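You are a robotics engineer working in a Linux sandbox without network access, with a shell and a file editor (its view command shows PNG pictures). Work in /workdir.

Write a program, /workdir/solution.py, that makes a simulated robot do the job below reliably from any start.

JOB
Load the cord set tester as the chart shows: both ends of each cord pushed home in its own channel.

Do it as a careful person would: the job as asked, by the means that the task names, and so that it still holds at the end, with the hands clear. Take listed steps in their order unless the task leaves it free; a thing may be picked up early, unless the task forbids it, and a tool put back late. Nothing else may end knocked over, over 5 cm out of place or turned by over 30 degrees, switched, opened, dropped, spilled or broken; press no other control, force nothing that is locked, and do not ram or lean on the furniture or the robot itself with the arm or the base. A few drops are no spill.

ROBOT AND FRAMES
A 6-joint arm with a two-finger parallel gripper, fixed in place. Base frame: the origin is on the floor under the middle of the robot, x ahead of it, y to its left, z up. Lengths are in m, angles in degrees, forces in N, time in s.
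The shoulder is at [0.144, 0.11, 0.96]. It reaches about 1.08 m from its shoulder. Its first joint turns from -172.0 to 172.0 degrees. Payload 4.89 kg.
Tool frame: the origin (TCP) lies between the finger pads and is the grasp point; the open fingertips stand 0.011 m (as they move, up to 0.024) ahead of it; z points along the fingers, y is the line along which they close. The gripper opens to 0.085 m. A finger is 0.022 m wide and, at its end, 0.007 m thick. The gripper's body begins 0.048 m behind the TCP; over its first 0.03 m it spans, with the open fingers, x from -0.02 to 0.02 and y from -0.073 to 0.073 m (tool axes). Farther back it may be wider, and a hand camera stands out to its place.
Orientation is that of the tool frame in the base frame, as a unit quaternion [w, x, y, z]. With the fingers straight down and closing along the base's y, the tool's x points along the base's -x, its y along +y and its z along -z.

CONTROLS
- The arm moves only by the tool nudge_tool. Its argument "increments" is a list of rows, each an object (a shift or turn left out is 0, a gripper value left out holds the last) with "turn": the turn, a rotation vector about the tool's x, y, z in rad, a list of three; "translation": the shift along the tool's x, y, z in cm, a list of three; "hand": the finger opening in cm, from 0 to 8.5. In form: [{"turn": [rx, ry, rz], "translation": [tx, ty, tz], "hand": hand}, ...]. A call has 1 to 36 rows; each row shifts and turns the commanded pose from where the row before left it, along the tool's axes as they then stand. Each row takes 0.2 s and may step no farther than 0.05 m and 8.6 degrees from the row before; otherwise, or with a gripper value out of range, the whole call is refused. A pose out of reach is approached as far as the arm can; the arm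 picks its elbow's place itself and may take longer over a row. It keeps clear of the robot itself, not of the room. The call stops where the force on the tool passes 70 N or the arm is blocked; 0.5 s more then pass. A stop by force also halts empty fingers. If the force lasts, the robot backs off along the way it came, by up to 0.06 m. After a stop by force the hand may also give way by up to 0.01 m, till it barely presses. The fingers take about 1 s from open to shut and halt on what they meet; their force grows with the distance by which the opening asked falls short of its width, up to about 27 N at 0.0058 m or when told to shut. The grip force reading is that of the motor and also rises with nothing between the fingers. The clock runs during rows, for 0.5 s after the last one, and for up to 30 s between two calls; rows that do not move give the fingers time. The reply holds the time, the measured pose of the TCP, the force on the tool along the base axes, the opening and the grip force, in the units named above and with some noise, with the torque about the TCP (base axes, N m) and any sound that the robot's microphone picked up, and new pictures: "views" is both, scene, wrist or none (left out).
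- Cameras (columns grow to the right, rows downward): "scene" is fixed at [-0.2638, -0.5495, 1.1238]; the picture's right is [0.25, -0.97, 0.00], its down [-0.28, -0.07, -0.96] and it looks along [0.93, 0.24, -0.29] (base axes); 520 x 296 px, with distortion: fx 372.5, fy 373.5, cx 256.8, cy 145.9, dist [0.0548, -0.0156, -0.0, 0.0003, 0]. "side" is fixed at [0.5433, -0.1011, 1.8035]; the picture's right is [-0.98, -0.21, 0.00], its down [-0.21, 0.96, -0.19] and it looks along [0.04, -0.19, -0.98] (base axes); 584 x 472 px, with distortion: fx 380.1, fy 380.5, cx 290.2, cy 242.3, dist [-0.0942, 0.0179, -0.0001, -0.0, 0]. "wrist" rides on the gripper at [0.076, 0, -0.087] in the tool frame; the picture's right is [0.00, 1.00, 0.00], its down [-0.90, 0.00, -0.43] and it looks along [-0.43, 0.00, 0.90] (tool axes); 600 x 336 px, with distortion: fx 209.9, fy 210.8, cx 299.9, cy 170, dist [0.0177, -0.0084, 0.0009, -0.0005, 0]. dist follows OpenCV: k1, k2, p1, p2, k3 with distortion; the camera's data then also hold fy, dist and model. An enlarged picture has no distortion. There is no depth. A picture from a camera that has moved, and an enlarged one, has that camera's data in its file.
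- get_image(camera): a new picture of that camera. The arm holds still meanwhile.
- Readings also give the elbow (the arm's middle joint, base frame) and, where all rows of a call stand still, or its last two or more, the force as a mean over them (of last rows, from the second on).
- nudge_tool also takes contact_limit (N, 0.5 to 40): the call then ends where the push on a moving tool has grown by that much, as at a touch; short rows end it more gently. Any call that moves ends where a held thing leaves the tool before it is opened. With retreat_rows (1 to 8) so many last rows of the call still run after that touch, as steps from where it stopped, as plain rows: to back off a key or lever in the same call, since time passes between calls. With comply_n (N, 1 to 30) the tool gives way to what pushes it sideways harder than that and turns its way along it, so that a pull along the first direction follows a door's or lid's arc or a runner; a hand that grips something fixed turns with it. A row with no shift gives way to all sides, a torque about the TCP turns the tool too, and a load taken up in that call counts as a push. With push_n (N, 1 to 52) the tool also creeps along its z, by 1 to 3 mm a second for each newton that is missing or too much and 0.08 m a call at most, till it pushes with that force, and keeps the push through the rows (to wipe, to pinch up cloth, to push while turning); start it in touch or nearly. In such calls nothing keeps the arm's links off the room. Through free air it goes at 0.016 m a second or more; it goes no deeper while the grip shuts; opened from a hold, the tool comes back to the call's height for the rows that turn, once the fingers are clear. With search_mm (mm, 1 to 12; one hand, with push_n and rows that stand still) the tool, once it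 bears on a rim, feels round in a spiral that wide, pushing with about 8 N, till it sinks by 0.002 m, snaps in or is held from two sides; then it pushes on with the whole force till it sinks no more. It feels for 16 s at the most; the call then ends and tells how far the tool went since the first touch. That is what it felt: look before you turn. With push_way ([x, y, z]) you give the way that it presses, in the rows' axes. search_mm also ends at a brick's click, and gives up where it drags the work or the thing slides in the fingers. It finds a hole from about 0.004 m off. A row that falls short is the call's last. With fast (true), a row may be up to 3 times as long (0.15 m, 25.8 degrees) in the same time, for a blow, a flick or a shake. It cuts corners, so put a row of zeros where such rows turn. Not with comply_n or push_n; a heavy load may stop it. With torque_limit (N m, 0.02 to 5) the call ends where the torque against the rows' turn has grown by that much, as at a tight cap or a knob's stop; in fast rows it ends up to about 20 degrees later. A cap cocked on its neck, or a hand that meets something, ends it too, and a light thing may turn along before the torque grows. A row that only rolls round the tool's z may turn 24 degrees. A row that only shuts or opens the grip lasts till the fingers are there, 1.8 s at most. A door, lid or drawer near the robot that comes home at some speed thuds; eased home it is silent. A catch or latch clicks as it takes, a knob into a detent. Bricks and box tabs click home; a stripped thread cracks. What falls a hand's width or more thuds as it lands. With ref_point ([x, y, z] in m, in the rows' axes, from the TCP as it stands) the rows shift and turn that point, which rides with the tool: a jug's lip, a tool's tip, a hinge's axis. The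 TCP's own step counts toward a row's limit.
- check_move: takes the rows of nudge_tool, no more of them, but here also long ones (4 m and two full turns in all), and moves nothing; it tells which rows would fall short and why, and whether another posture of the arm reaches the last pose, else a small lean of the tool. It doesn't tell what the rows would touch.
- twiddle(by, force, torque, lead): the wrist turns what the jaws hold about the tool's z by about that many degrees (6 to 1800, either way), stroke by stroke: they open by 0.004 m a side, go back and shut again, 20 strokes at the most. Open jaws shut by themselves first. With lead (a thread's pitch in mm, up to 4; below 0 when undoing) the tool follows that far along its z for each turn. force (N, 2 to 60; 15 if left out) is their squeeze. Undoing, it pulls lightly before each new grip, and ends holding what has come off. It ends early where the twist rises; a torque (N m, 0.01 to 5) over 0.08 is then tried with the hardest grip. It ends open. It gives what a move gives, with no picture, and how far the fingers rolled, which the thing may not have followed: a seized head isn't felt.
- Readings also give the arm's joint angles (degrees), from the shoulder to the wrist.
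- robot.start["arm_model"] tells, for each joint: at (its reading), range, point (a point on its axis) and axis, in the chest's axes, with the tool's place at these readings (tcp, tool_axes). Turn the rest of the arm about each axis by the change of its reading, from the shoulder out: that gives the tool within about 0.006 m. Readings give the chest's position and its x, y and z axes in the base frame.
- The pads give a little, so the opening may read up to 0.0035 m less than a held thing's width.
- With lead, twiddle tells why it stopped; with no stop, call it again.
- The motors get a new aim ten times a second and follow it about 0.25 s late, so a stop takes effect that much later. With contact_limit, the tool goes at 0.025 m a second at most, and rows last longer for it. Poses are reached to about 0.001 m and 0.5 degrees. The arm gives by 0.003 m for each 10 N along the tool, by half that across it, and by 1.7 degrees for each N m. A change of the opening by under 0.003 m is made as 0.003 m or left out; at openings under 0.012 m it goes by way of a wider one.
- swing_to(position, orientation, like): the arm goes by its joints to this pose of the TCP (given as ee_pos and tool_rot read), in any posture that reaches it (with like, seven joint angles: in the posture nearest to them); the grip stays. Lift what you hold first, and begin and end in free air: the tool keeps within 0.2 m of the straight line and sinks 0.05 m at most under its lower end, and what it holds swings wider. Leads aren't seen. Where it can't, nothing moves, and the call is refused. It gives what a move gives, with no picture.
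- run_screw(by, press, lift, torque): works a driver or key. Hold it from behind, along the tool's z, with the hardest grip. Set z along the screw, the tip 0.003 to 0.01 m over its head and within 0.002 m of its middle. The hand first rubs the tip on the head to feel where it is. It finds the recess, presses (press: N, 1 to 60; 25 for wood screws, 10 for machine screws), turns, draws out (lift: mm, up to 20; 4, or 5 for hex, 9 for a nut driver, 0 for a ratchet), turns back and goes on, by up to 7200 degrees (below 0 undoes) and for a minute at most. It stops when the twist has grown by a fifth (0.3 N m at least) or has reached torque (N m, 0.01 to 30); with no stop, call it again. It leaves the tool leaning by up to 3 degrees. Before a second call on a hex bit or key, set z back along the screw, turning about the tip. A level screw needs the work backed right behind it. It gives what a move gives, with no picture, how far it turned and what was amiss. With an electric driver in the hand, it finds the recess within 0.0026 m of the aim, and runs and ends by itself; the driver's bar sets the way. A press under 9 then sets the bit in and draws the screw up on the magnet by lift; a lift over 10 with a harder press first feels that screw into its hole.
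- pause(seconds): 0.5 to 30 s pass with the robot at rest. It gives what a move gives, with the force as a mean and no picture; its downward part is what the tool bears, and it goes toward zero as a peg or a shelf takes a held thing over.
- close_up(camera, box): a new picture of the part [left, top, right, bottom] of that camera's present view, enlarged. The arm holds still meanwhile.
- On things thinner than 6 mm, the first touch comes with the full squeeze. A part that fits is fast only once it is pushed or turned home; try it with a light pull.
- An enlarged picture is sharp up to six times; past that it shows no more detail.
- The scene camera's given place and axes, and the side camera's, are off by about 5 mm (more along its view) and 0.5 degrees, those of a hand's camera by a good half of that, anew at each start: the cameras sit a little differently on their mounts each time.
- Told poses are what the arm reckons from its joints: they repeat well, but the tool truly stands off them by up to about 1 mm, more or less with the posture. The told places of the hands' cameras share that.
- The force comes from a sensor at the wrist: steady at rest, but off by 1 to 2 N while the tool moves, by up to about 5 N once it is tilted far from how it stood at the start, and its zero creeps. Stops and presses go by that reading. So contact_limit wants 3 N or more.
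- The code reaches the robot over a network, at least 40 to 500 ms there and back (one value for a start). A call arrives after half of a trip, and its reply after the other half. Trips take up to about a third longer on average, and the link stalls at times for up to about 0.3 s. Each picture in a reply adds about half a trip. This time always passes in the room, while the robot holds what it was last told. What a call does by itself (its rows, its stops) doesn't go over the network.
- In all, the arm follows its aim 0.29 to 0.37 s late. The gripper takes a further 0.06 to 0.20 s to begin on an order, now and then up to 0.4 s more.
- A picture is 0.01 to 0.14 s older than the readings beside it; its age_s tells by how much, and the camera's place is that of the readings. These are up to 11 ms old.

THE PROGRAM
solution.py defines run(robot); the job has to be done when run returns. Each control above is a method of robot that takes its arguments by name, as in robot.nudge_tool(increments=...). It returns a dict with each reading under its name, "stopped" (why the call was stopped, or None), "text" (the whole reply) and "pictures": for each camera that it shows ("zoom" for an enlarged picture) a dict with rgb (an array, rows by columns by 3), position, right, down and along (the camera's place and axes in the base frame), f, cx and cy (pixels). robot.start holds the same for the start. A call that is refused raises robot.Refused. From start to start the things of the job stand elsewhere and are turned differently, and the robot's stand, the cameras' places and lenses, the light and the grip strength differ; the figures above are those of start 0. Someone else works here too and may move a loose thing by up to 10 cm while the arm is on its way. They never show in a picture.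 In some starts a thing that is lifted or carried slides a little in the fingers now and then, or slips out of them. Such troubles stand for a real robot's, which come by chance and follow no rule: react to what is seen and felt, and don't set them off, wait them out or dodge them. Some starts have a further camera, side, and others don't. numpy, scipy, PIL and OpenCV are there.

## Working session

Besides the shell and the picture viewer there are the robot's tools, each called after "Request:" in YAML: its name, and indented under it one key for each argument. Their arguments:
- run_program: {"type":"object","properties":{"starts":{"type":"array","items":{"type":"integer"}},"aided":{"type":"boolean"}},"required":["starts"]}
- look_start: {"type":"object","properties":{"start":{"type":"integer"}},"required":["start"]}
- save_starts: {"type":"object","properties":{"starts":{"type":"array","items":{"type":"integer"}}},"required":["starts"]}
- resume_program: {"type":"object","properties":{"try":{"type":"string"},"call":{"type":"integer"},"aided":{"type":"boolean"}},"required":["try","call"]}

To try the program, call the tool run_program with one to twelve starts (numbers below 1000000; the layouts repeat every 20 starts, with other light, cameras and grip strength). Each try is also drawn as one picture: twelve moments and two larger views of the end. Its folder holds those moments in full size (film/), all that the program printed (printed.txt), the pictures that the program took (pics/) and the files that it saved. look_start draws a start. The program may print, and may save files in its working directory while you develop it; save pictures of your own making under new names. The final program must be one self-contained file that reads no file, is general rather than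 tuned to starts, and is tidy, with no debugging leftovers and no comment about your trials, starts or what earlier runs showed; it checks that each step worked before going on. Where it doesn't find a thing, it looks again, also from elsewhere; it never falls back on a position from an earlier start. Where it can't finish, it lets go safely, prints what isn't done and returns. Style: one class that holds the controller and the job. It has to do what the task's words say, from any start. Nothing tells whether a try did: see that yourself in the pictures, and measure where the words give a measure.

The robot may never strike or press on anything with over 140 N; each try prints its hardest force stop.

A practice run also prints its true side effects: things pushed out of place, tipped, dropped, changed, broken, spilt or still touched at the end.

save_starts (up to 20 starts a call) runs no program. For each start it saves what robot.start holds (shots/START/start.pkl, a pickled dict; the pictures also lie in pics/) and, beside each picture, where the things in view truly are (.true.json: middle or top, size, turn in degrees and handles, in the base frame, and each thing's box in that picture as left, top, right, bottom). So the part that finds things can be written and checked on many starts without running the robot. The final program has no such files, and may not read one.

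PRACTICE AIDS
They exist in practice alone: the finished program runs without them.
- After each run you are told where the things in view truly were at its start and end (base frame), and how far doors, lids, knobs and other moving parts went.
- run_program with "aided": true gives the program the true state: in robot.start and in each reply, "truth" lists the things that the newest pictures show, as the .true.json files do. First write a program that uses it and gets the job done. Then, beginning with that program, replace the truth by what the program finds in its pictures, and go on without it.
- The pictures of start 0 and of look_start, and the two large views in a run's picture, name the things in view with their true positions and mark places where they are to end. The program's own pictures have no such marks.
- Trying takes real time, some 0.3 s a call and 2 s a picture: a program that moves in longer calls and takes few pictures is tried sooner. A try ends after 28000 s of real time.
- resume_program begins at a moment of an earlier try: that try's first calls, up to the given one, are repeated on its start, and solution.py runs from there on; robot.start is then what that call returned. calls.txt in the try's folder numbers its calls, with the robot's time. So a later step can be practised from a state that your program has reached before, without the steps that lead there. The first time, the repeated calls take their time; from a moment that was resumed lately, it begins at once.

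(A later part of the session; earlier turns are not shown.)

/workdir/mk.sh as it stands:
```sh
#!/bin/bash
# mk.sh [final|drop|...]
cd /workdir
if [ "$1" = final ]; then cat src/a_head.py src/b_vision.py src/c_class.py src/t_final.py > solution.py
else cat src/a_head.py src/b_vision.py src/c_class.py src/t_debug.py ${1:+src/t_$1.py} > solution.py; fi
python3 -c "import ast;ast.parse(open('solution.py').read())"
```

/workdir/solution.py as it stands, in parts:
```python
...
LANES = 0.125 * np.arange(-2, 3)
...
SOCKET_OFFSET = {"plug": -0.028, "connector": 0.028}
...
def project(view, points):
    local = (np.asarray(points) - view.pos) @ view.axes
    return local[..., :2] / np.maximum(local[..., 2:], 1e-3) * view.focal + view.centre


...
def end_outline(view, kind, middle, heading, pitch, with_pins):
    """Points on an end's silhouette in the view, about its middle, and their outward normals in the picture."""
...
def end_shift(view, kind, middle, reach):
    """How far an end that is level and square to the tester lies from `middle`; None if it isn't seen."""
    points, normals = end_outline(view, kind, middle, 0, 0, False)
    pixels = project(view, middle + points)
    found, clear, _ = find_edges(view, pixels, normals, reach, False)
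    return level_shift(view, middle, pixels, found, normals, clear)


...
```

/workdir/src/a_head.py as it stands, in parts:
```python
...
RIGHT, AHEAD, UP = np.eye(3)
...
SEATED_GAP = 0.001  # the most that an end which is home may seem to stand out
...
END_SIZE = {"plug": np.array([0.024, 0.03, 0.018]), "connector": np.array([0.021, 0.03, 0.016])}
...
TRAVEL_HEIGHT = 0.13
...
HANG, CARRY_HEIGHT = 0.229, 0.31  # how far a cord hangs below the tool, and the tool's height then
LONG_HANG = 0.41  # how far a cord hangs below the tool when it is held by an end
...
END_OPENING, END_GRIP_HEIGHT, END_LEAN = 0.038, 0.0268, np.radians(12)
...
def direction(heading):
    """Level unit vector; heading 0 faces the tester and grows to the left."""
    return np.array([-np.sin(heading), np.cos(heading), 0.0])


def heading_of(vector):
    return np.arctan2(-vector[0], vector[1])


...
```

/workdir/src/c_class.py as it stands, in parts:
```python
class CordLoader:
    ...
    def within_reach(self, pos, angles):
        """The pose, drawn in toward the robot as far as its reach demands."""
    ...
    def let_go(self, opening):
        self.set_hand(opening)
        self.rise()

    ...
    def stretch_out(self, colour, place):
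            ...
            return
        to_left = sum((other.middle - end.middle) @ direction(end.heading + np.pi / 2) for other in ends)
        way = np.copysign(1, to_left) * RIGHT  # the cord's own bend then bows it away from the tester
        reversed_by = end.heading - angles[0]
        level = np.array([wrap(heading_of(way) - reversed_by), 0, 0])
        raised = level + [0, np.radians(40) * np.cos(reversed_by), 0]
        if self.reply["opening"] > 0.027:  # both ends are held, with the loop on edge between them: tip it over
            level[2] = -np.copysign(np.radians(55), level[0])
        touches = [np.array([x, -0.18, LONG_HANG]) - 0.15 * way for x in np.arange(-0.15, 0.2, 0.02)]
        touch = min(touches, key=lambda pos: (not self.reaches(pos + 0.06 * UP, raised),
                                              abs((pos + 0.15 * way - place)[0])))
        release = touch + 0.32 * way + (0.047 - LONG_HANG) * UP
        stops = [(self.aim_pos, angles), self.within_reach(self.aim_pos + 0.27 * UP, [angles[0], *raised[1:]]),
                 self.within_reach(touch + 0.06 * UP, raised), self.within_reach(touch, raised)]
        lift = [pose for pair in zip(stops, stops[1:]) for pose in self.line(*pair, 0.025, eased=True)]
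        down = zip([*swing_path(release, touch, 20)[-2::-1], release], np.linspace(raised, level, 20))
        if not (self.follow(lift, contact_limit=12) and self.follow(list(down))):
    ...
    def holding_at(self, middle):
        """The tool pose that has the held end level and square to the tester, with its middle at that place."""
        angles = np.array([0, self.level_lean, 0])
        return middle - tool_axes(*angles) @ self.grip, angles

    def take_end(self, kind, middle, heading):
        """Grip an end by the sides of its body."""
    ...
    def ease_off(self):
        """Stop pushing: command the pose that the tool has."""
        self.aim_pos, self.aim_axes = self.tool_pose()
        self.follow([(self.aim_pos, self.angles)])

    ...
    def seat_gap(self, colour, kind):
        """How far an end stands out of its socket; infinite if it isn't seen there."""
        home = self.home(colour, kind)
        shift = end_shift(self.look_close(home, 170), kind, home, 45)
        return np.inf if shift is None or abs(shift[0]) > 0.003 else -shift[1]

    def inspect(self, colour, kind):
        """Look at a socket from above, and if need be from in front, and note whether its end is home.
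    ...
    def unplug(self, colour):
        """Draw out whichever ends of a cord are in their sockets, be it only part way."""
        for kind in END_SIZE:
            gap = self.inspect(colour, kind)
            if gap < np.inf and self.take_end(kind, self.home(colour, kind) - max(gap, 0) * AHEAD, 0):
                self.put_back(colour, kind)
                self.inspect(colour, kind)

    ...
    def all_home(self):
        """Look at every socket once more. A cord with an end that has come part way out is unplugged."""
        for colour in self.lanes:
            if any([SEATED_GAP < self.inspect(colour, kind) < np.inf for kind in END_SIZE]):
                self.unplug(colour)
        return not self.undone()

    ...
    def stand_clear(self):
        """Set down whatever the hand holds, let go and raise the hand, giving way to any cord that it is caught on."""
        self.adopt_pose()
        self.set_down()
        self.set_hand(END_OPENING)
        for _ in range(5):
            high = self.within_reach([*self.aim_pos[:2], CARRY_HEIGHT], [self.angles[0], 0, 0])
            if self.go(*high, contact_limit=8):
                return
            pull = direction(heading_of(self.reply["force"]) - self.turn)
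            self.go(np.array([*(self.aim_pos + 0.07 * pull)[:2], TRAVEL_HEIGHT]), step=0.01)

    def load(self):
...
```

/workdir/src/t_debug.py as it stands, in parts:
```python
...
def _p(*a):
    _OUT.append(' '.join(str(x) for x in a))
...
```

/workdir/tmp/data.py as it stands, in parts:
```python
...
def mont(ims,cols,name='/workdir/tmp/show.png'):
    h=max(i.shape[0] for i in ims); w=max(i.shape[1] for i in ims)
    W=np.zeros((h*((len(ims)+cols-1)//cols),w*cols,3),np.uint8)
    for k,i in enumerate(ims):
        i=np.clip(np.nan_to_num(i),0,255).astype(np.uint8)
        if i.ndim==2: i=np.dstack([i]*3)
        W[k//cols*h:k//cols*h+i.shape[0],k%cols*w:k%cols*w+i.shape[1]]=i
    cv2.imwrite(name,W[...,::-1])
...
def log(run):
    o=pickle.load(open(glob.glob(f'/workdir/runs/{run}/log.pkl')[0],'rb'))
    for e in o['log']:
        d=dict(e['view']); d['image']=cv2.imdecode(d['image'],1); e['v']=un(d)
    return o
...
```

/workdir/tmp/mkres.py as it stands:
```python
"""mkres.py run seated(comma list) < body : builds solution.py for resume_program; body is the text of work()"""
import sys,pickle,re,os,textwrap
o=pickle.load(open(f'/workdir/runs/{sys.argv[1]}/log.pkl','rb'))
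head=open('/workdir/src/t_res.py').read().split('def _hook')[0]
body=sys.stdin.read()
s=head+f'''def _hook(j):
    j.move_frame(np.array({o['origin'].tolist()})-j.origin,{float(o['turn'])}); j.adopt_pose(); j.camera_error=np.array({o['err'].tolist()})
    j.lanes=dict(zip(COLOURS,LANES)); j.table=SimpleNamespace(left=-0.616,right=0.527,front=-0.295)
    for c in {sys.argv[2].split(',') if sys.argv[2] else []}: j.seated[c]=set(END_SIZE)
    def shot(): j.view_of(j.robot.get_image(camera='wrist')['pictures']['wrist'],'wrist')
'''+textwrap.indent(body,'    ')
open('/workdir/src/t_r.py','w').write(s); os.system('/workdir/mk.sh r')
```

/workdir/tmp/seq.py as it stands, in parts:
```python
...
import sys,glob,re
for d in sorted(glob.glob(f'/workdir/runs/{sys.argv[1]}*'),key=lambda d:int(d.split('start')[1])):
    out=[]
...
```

View /workdir/tmp/show.png

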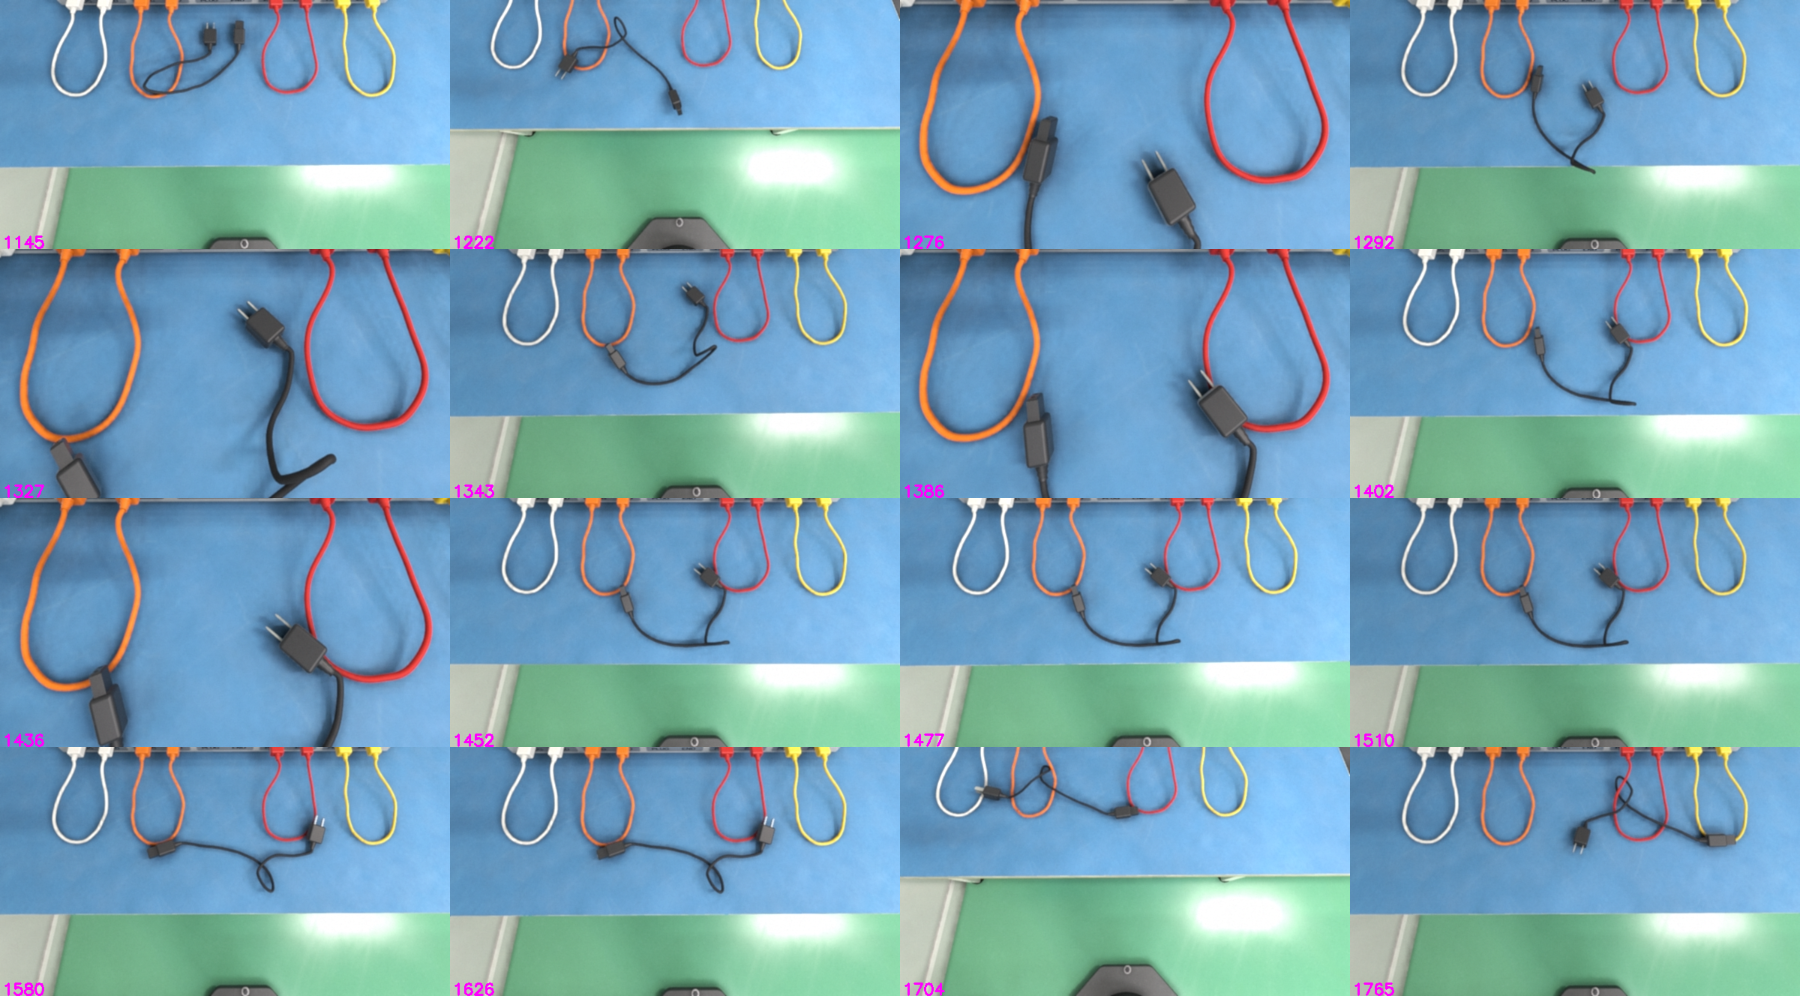

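```bash
cd /workdir; python3 - <<'E'
import glob,re,numpy as np
g=[]
for d in glob.glob('/workdir/runs/0[12]*/log.txt'):
    if '026' in d: continue
    for m in re.finditer(r"end_shift seat_gap \[\s*(\S+)\s+(\S+?)\s*\]",open(d).read()): g.append((float(m.group(1)),float(m.group(2))))
g=np.array(g); g=g[abs(g[:,0])<3]; print(len(g),np.percentile(g,[0,.5,5,50,95,99.5,100],axis=0).T.round(1))
def sub(p,pairs):
    s=open(p).read()
    for a,b in pairs:
        assert s.count(a)==1,(s.count(a),a)
        s=s.replace(a,b)
    open(p,'w').write(s)
sub('src/c_class.py',[
("abs(shift[0]) > 0.003 else","abs(shift[0]) > 0.003 or shift[1] > 0.0025 else"),
("np.array([x, -0.18, LONG_HANG])","np.array([x, -0.195, LONG_HANG])"),
('''        """Look at every socket once more. A cord with an end that has come part way out is unplugged."""
        for colour in self.lanes:
            if any([SEATED_GAP < self.inspect(colour, kind) < np.inf for kind in END_SIZE]):
                self.unplug(colour)
''','''        """Look at every socket once more, and push back any end that has come part way out."""
        for colour, kind in itertools.product(self.lanes, END_SIZE):
            home, gap = self.home(colour, kind), self.inspect(colour, kind)
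            if SEATED_GAP < gap < np.inf and self.take_end(kind, home - gap * AHEAD, 0):
                self.go(*self.holding_at(home + 0.007 * AHEAD), step=0.002, contact_limit=28, pressing=True)
                self.ease_off()
                self.let_go(END_OPENING)
                self.inspect(colour, kind)
'''),
('''        for _ in range(5):
            high = self.within_reach([*self.aim_pos[:2], CARRY_HEIGHT], [self.angles[0], 0, 0])
            if self.go(*high, contact_limit=8):
                return
            pull = direction(heading_of(self.reply["force"]) - self.turn)
            self.go(np.array([*(self.aim_pos + 0.07 * pull)[:2], TRAVEL_HEIGHT]), step=0.01)
''','''        pulls = []
        while not self.go(*self.within_reach([*self.aim_pos[:2], CARRY_HEIGHT], self.angles * RIGHT), contact_limit=8):
            pulls.append(direction(heading_of(self.reply["force"]) - self.turn))
            if len(pulls) > 5:
                return
            self.go(np.array([*(self.aim_pos + 0.08 * pulls[0])[:2], TRAVEL_HEIGHT]), contact_limit=20)
'''),
])
E
python3 tmp/mkres.py 023_start219 white,orange,black,red,yellow <<'E'
go=j.go
def g(*a,**k):
    r=go(*a,**k)
    if _sys._getframe(1).f_code.co_name=='stand_clear': _p('go',r,j.aim_pos*1000,j.reply['force']); shot()
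    return r
j.go=g
def adv(): raise SystemExit
j.advance=lambda:None
shot(); j.stand_clear()
j.work=j.all_home
E
```

```text
1010 [[ -2.1  -0.4  -0.2   0.2   0.5   0.8   1.5]
 [-10.9  -8.6  -1.5   0.8   1.4   1.8   2.2]]
```

Request:
resume_program:
  try: "023_start219"
  call: 477

```text
start 219: the program ran to its end; ended at 1128 s after 75 calls; force stops 1, the hardest at 103 N; side effects: none; picture: runs/027_start219/film.png
truly, at the start (base frame, m): white cord middle [0.432, -0.357, 0.744]; white plug middle [0.541, -0.387, 0.749], turned -114.0 degrees; white connector middle [0.509, -0.438, 0.748], turned -122.0 degrees; orange cord middle [0.373, -0.462, 0.744]; orange plug middle [0.474, -0.514, 0.749], turned -132.0 degrees; orange connector middle [0.433, -0.558, 0.748], turned -140.0 degrees; black cord middle [0.607, -0.202, 0.745]; black plug middle [0.721, -0.19, 0.749], turned -91.0 degrees; black connector middle [0.707, -0.249, 0.748], turned -99.0 degrees; red cord middle [0.208, -0.562, 0.744]; red plug middle [0.312, -0.608, 0.749], turned -120.0 degrees; red connector middle [0.273, -0.654, 0.748], turned -128.0 degrees; yellow cord middle [0.575, -0.24, 0.745]; yellow plug middle [0.653, -0.322, 0.749], turned -152.0 degrees; yellow connector middle [0.599, -0.35, 0.748], turned -160.0 degrees
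truly, at the end (base frame, m): white cord middle [0.679, -0.234, 0.761]; white plug middle [0.771, -0.293, 0.78], turned -135.0 degrees; white connector middle [0.731, -0.332, 0.78], turned -135.0 degrees; orange cord middle [0.584, -0.329, 0.761]; orange plug middle [0.682, -0.381, 0.78], turned -135.0 degrees; orange connector middle [0.642, -0.42, 0.78], turned -135.0 degrees; black cord middle [0.525, -0.401, 0.813]; black plug middle [0.594, -0.469, 0.78], turned -135.0 degrees; black connector middle [0.554, -0.509, 0.78], turned -135.0 degrees; red cord middle [0.416, -0.498, 0.761]; red plug middle [0.506, -0.558, 0.78], turned -135.0 degrees; red connector middle [0.465, -0.597, 0.78], turned -135.0 degrees; yellow cord middle [0.317, -0.595, 0.761]; yellow plug middle [0.417, -0.646, 0.78], turned -135.0 degrees; yellow connector middle [0.377, -0.686, 0.78], turned -135.0 degrees
All cords are plugged in.
```

```bash
cd /workdir; grep -v _shift runs/027_start219/log.txt | cut -c1-130 | grep -v "white\|red\|yellow\|orange"; grep -B1 -A3 "seat_gap \[.* -[1-9]\.[0-9]\]" runs/023*/log.txt | cut -c1-110 | head -30
```

```text
     t1012 stop: in row 1: the force on the tool changed by as much a heard: None F [13.9 -0.8 -7.6] open 0.0407 y 0.0
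go False [-167.   -44.    99.9] [-10.4, -9.3, -7.6]
     t1017 stop:  heard: None F [ 0.5  0.8 -0.3] open 0.0385 y 0.0
go True [-92.6 -47.8 133.2] [0.2, -0.9, -0.3]
     t1020 stop: in row 2: the force on the tool changed by as much a heard: None F [ 3.3  0.4 -4.4] open 0.0389 y 0.0
go False [-92.  -48.4 158.1] [-2.0, -2.6, -4.4]
     t1025 stop:  heard: None F [ 0.3 -0.1  0.6] open 0.0385 y 0.0
go True [-12.2 -52.6 130.5] [-0.3, -0.1, 0.6]
     t1029 stop: in row 2: the force on the tool changed by as much a heard: None F [-1.1  0.2 -5.7] open 0.0382 y 0.0
go False [-13.4 -52.  171. ] [0.9, 0.6, -5.7]
     t1034 stop:  heard: None F [-7.1  1.2 -5.9] open 0.0382 y 0.0
go True [ 66.  -56.3 129.9] [5.9, 4.2, -5.9]
     t1036 stop: in row 1: the force on the tool changed by as much a heard: None F [-3.5  1.7 -5.8] open 0.0371 y 0.0
go False [ 61.7 -57.  136.5] [3.7, 1.3, -5.8]
     t1039 stop: in row 2: the force on the tool changed by as much a heard: None F [-10.3   1.1  -7.1] open 0.0367 y 0.0
go False [ 78.2 -58.4 126.8] [8.1, 6.5, -7.1]
     t1041 stop: in row 1: the force on the tool changed by as much a heard: None F [-7.5  2.  -6.4] open 0.0364 y 0.0
go False [ 73.2 -59.8 133.3] [6.7, 3.9, -6.4]
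     t1044 stop: in row 2: the force on the tool changed by as much a heard: None F [0.7 1.1 0.8] open 0.0385 y 0.0
go False [ 91.6 -60.6 129.1] [0.3, -1.3, 0.8]
go True [ 91.3 -60.8 309.9] [-0.1, -0.5, -0.8]
t1067 inspect ['black', 'plug'] -> 0.0057 
t1077 take_end ['plug', array([-28. , -20.7,  40. ])] -> True open 24.1
     t1079 stop:  heard: None F [  2.3 -20.6   4.3] open 0.0241 y 0.7
t1086 inspect ['black', 'plug'] -> -0.0013 
t1090 inspect ['black', 'connector'] -> 0.002 
t1100 take_end ['connector', array([ 28., -17.,  40.])] -> True open 21.2
     t1102 stop:  heard: None F [  3.  -18.6   3.6] open 0.0209 y 0.9
t1109 inspect ['black', 'connector'] -> -0.0011 
go True [278.4 -49.5 310. ] [-0.8, -1.0, -0.4]
runs/023_start211/log.txt-t650 inspect ['white', 'plug'] -> -0.0001 
runs/023_start211/log.txt:       end_shift seat_gap [ 1.3 -1.6]
runs/023_start211/log.txt:       end_shift seat_gap [ 1.3 -2.4]
runs/023_start211/log.txt-t654 inspect ['white', 'connector'] -> 0.0016 
runs/023_start211/log.txt-       end_shift seat_gap [-0.1  0.2]
runs/023_start211/log.txt-t656 inspect ['orange', 'plug'] -> -0.0002 
--
runs/023_start211/log.txt-t687 inspect ['white', 'plug'] -> inf 
runs/023_start211/log.txt:       end_shift seat_gap [ 1.5 -1.4]
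runs/023_start211/log.txt:       end_shift seat_gap [ 1.4 -2.4]
runs/023_start211/log.txt-t690 inspect ['white', 'connector'] -> 0.0014 
runs/023_start211/log.txt-t696 take_end ['connector', array([-222. ,  -16.4,   40. ])] -> True open 21.2
runs/023_start211/log.txt-     t698 stop:  heard: pop F [ 0.5  0.8 -0.4] open 0.0212 y -59.8
--
runs/023_start219/log.txt-     t500 stop:  heard: None F [ -1.2 -26.7   4.1] open 0.0241 y -1.1
runs/023_start219/log.txt:       end_shift seat_gap [ 0.3 -7.4]
runs/023_start219/log.txt-t501 push_home ['red', 'plug'] -> False 
runs/023_start219/log.txt-     t507 stop: in row 5: the force on the tool changed by as much a heard: None F [
runs/023_start219/log.txt-t511 put_back ['red', 'plug'] -> None 
```

```bash
cd /workdir; ./mk.sh; cd tmp; cat > w1.py <<'E'
from data import *
import solution as S
o=log('023_start211'); ims=[]
for e in o['log']:
    if 'seat_gap' in e['who'] and (648<e['t']<657 or 270<e['t']<277 or 780<e['t']<790 and e['ctx']['colour']=='white'):
        v=e['v']; im=v.image.astype(np.uint8).copy()
        lane=S.LANES[np.abs(S.LANES-e['pose'][0][0]).argmin()]; kind='plug' if e['pose'][0][0]<lane else 'connector'
        home=np.array([lane+S.SOCKET_OFFSET[kind],-0.015,0.04]); sh=S.end_shift(v,kind,home,45)
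        pts,_=S.end_outline(v,kind,home,0,0,False)
        for p in S.project(v,home+pts)[::2]: cv2.circle(im,tuple(p.round().astype(int).tolist()),1,(0,255,0),-1)
        for p in S.project(v,home+sh+pts)[1::2]: cv2.circle(im,tuple(p.round().astype(int).tolist()),1,(255,0,0),-1)
        c=S.project(v,home).astype(int); im=im[max(c[1]-110,0):c[1]+110,max(c[0]-100,0):c[0]+100][::-1,::-1]
        print(round(e['t']),kind,(sh*1000).round(1)); ims.append(cv2.resize(im,None,fx=1.5,fy=1.5))
mont(ims,6)
E
python3 w1.py
```

```text
275 connector [-0.3  0.7 -0. ]
650 plug [0.1 0.1 0. ]
652 connector [ 1.3 -1.6  0. ]
654 connector [ 1.3 -2.4  0. ]
656 plug [-0.1  0.2  0. ]
782 connector [-0.3  0.9  0. ]
785 plug [0.4 0.4 0. ]
786 connector [0.2 0.3 0. ]
```

View /workdir/tmp/show.png

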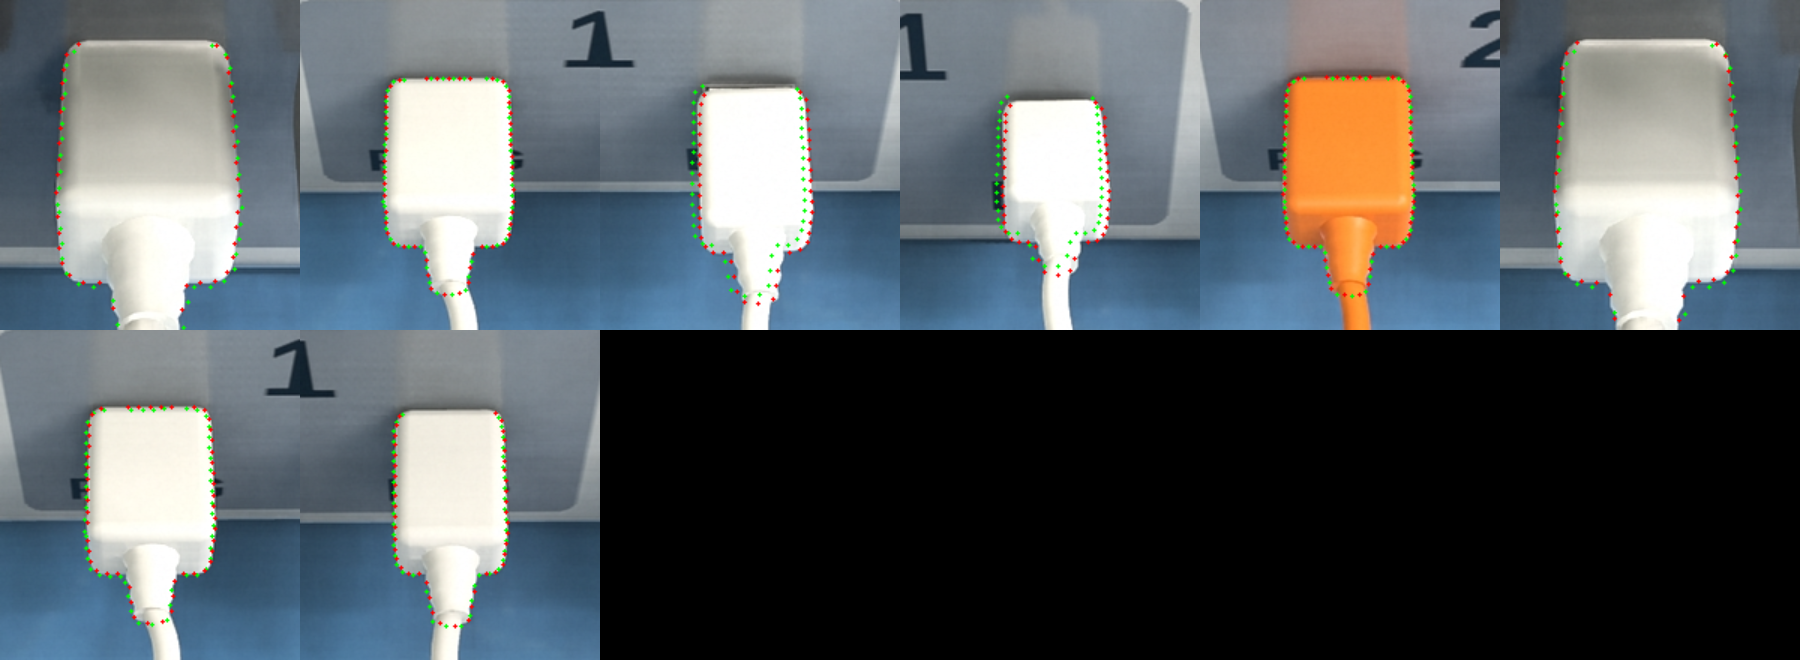

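```bash
cd /workdir; python3 tmp/mkres.py 023_start211 white,yellow <<'E'
j.fumbles['orange']=2
E
```

```text
(no output)
```

Request:
resume_program:
  try: "023_start211"
  call: 196

```text
start 211: the program ran to its end; ended at 881 s after 300 calls; force stops 0; side effects: none; picture: runs/028_start211/film.png
truly, at the start (base frame, m): white cord middle [0.472, -0.227, 0.744]; white plug middle [0.584, -0.255, 0.749], turned -112.0 degrees; white connector middle [0.548, -0.307, 0.749], turned -121.0 degrees; orange cord middle [0.444, -0.281, 0.745]; orange plug middle [0.527, -0.356, 0.749], turned -146.0 degrees; orange connector middle [0.48, -0.391, 0.748], turned -155.0 degrees; black cord middle [0.74, 0.051, 0.744]; black plug middle [0.804, -0.042, 0.749], turned -153.0 degrees; black connector middle [0.747, -0.062, 0.748], turned -161.0 degrees; red cord middle [0.313, -0.37, 0.744]; red plug middle [0.386, -0.456, 0.749], turned -146.0 degrees; red connector middle [0.331, -0.481, 0.748], turned -154.0 degrees; yellow cord middle [0.571, -0.101, 0.744]; yellow plug middle [0.678, -0.136, 0.749], turned -125.0 degrees; yellow connector middle [0.645, -0.186, 0.748], turned -133.0 degrees
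truly, at the end (base frame, m): white cord middle [0.749, -0.094, 0.761]; white plug middle [0.841, -0.151, 0.78], turned -135.0 degrees; white connector middle [0.802, -0.19, 0.78], turned -135.0 degrees; orange cord middle [0.665, -0.179, 0.763]; orange plug middle [0.753, -0.24, 0.78], turned -135.0 degrees; orange connector middle [0.713, -0.279, 0.78], turned -135.0 degrees; black cord middle [0.575, -0.268, 0.76]; black plug middle [0.665, -0.328, 0.78], turned -135.0 degrees; black connector middle [0.625, -0.367, 0.78], turned -135.0 degrees; red cord middle [0.487, -0.356, 0.76]; red plug middle [0.576, -0.416, 0.78], turned -135.0 degrees; red connector middle [0.536, -0.456, 0.78], turned -135.0 degrees; yellow cord middle [0.388, -0.454, 0.761]; yellow plug middle [0.488, -0.505, 0.78], turned -135.0 degrees; yellow connector middle [0.448, -0.544, 0.78], turned -135.0 degrees
All cords are plugged in.
```

```bash
cd /workdir; python3 tmp/seq.py 028; grep "heard: [a-oq-rt-z]" runs/028*/log.txt | grep -v None | cut -c1-100; ./mk.sh; cp -r src src_v4; cat > tmp/end.py <<'E'
"""end.py prefix: last film frame of each try"""
from data import *
ims=[]
for d in sorted(glob.glob(f'/workdir/runs/{sys.argv[1]}*'),key=lambda d:int(d.split('start')[1])):
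    im=cv2.imread(sorted(glob.glob(d+'/film/*.png'))[-1])[...,::-1]; im=cv2.resize(im,(450,round(450*im.shape[0]/im.shape[1])))
    cv2.putText(im,d.split('start')[1],(3,20),0,0.7,(255,0,255),2); ims.append(im)
mont(ims,4)
E
```

```text
028_start211 | 396:STRETCH-o | 402:o-0.12 LOST440 | 451:o-0.12 nolane479 unplug486 | 493:o-0.12 nolane523 unplug529 | 536:o-0.12 nolane568 unplug574 | 581:o-0.12 + p-4 + | 671:b0.0 + + | 761:r0.125 + +
```

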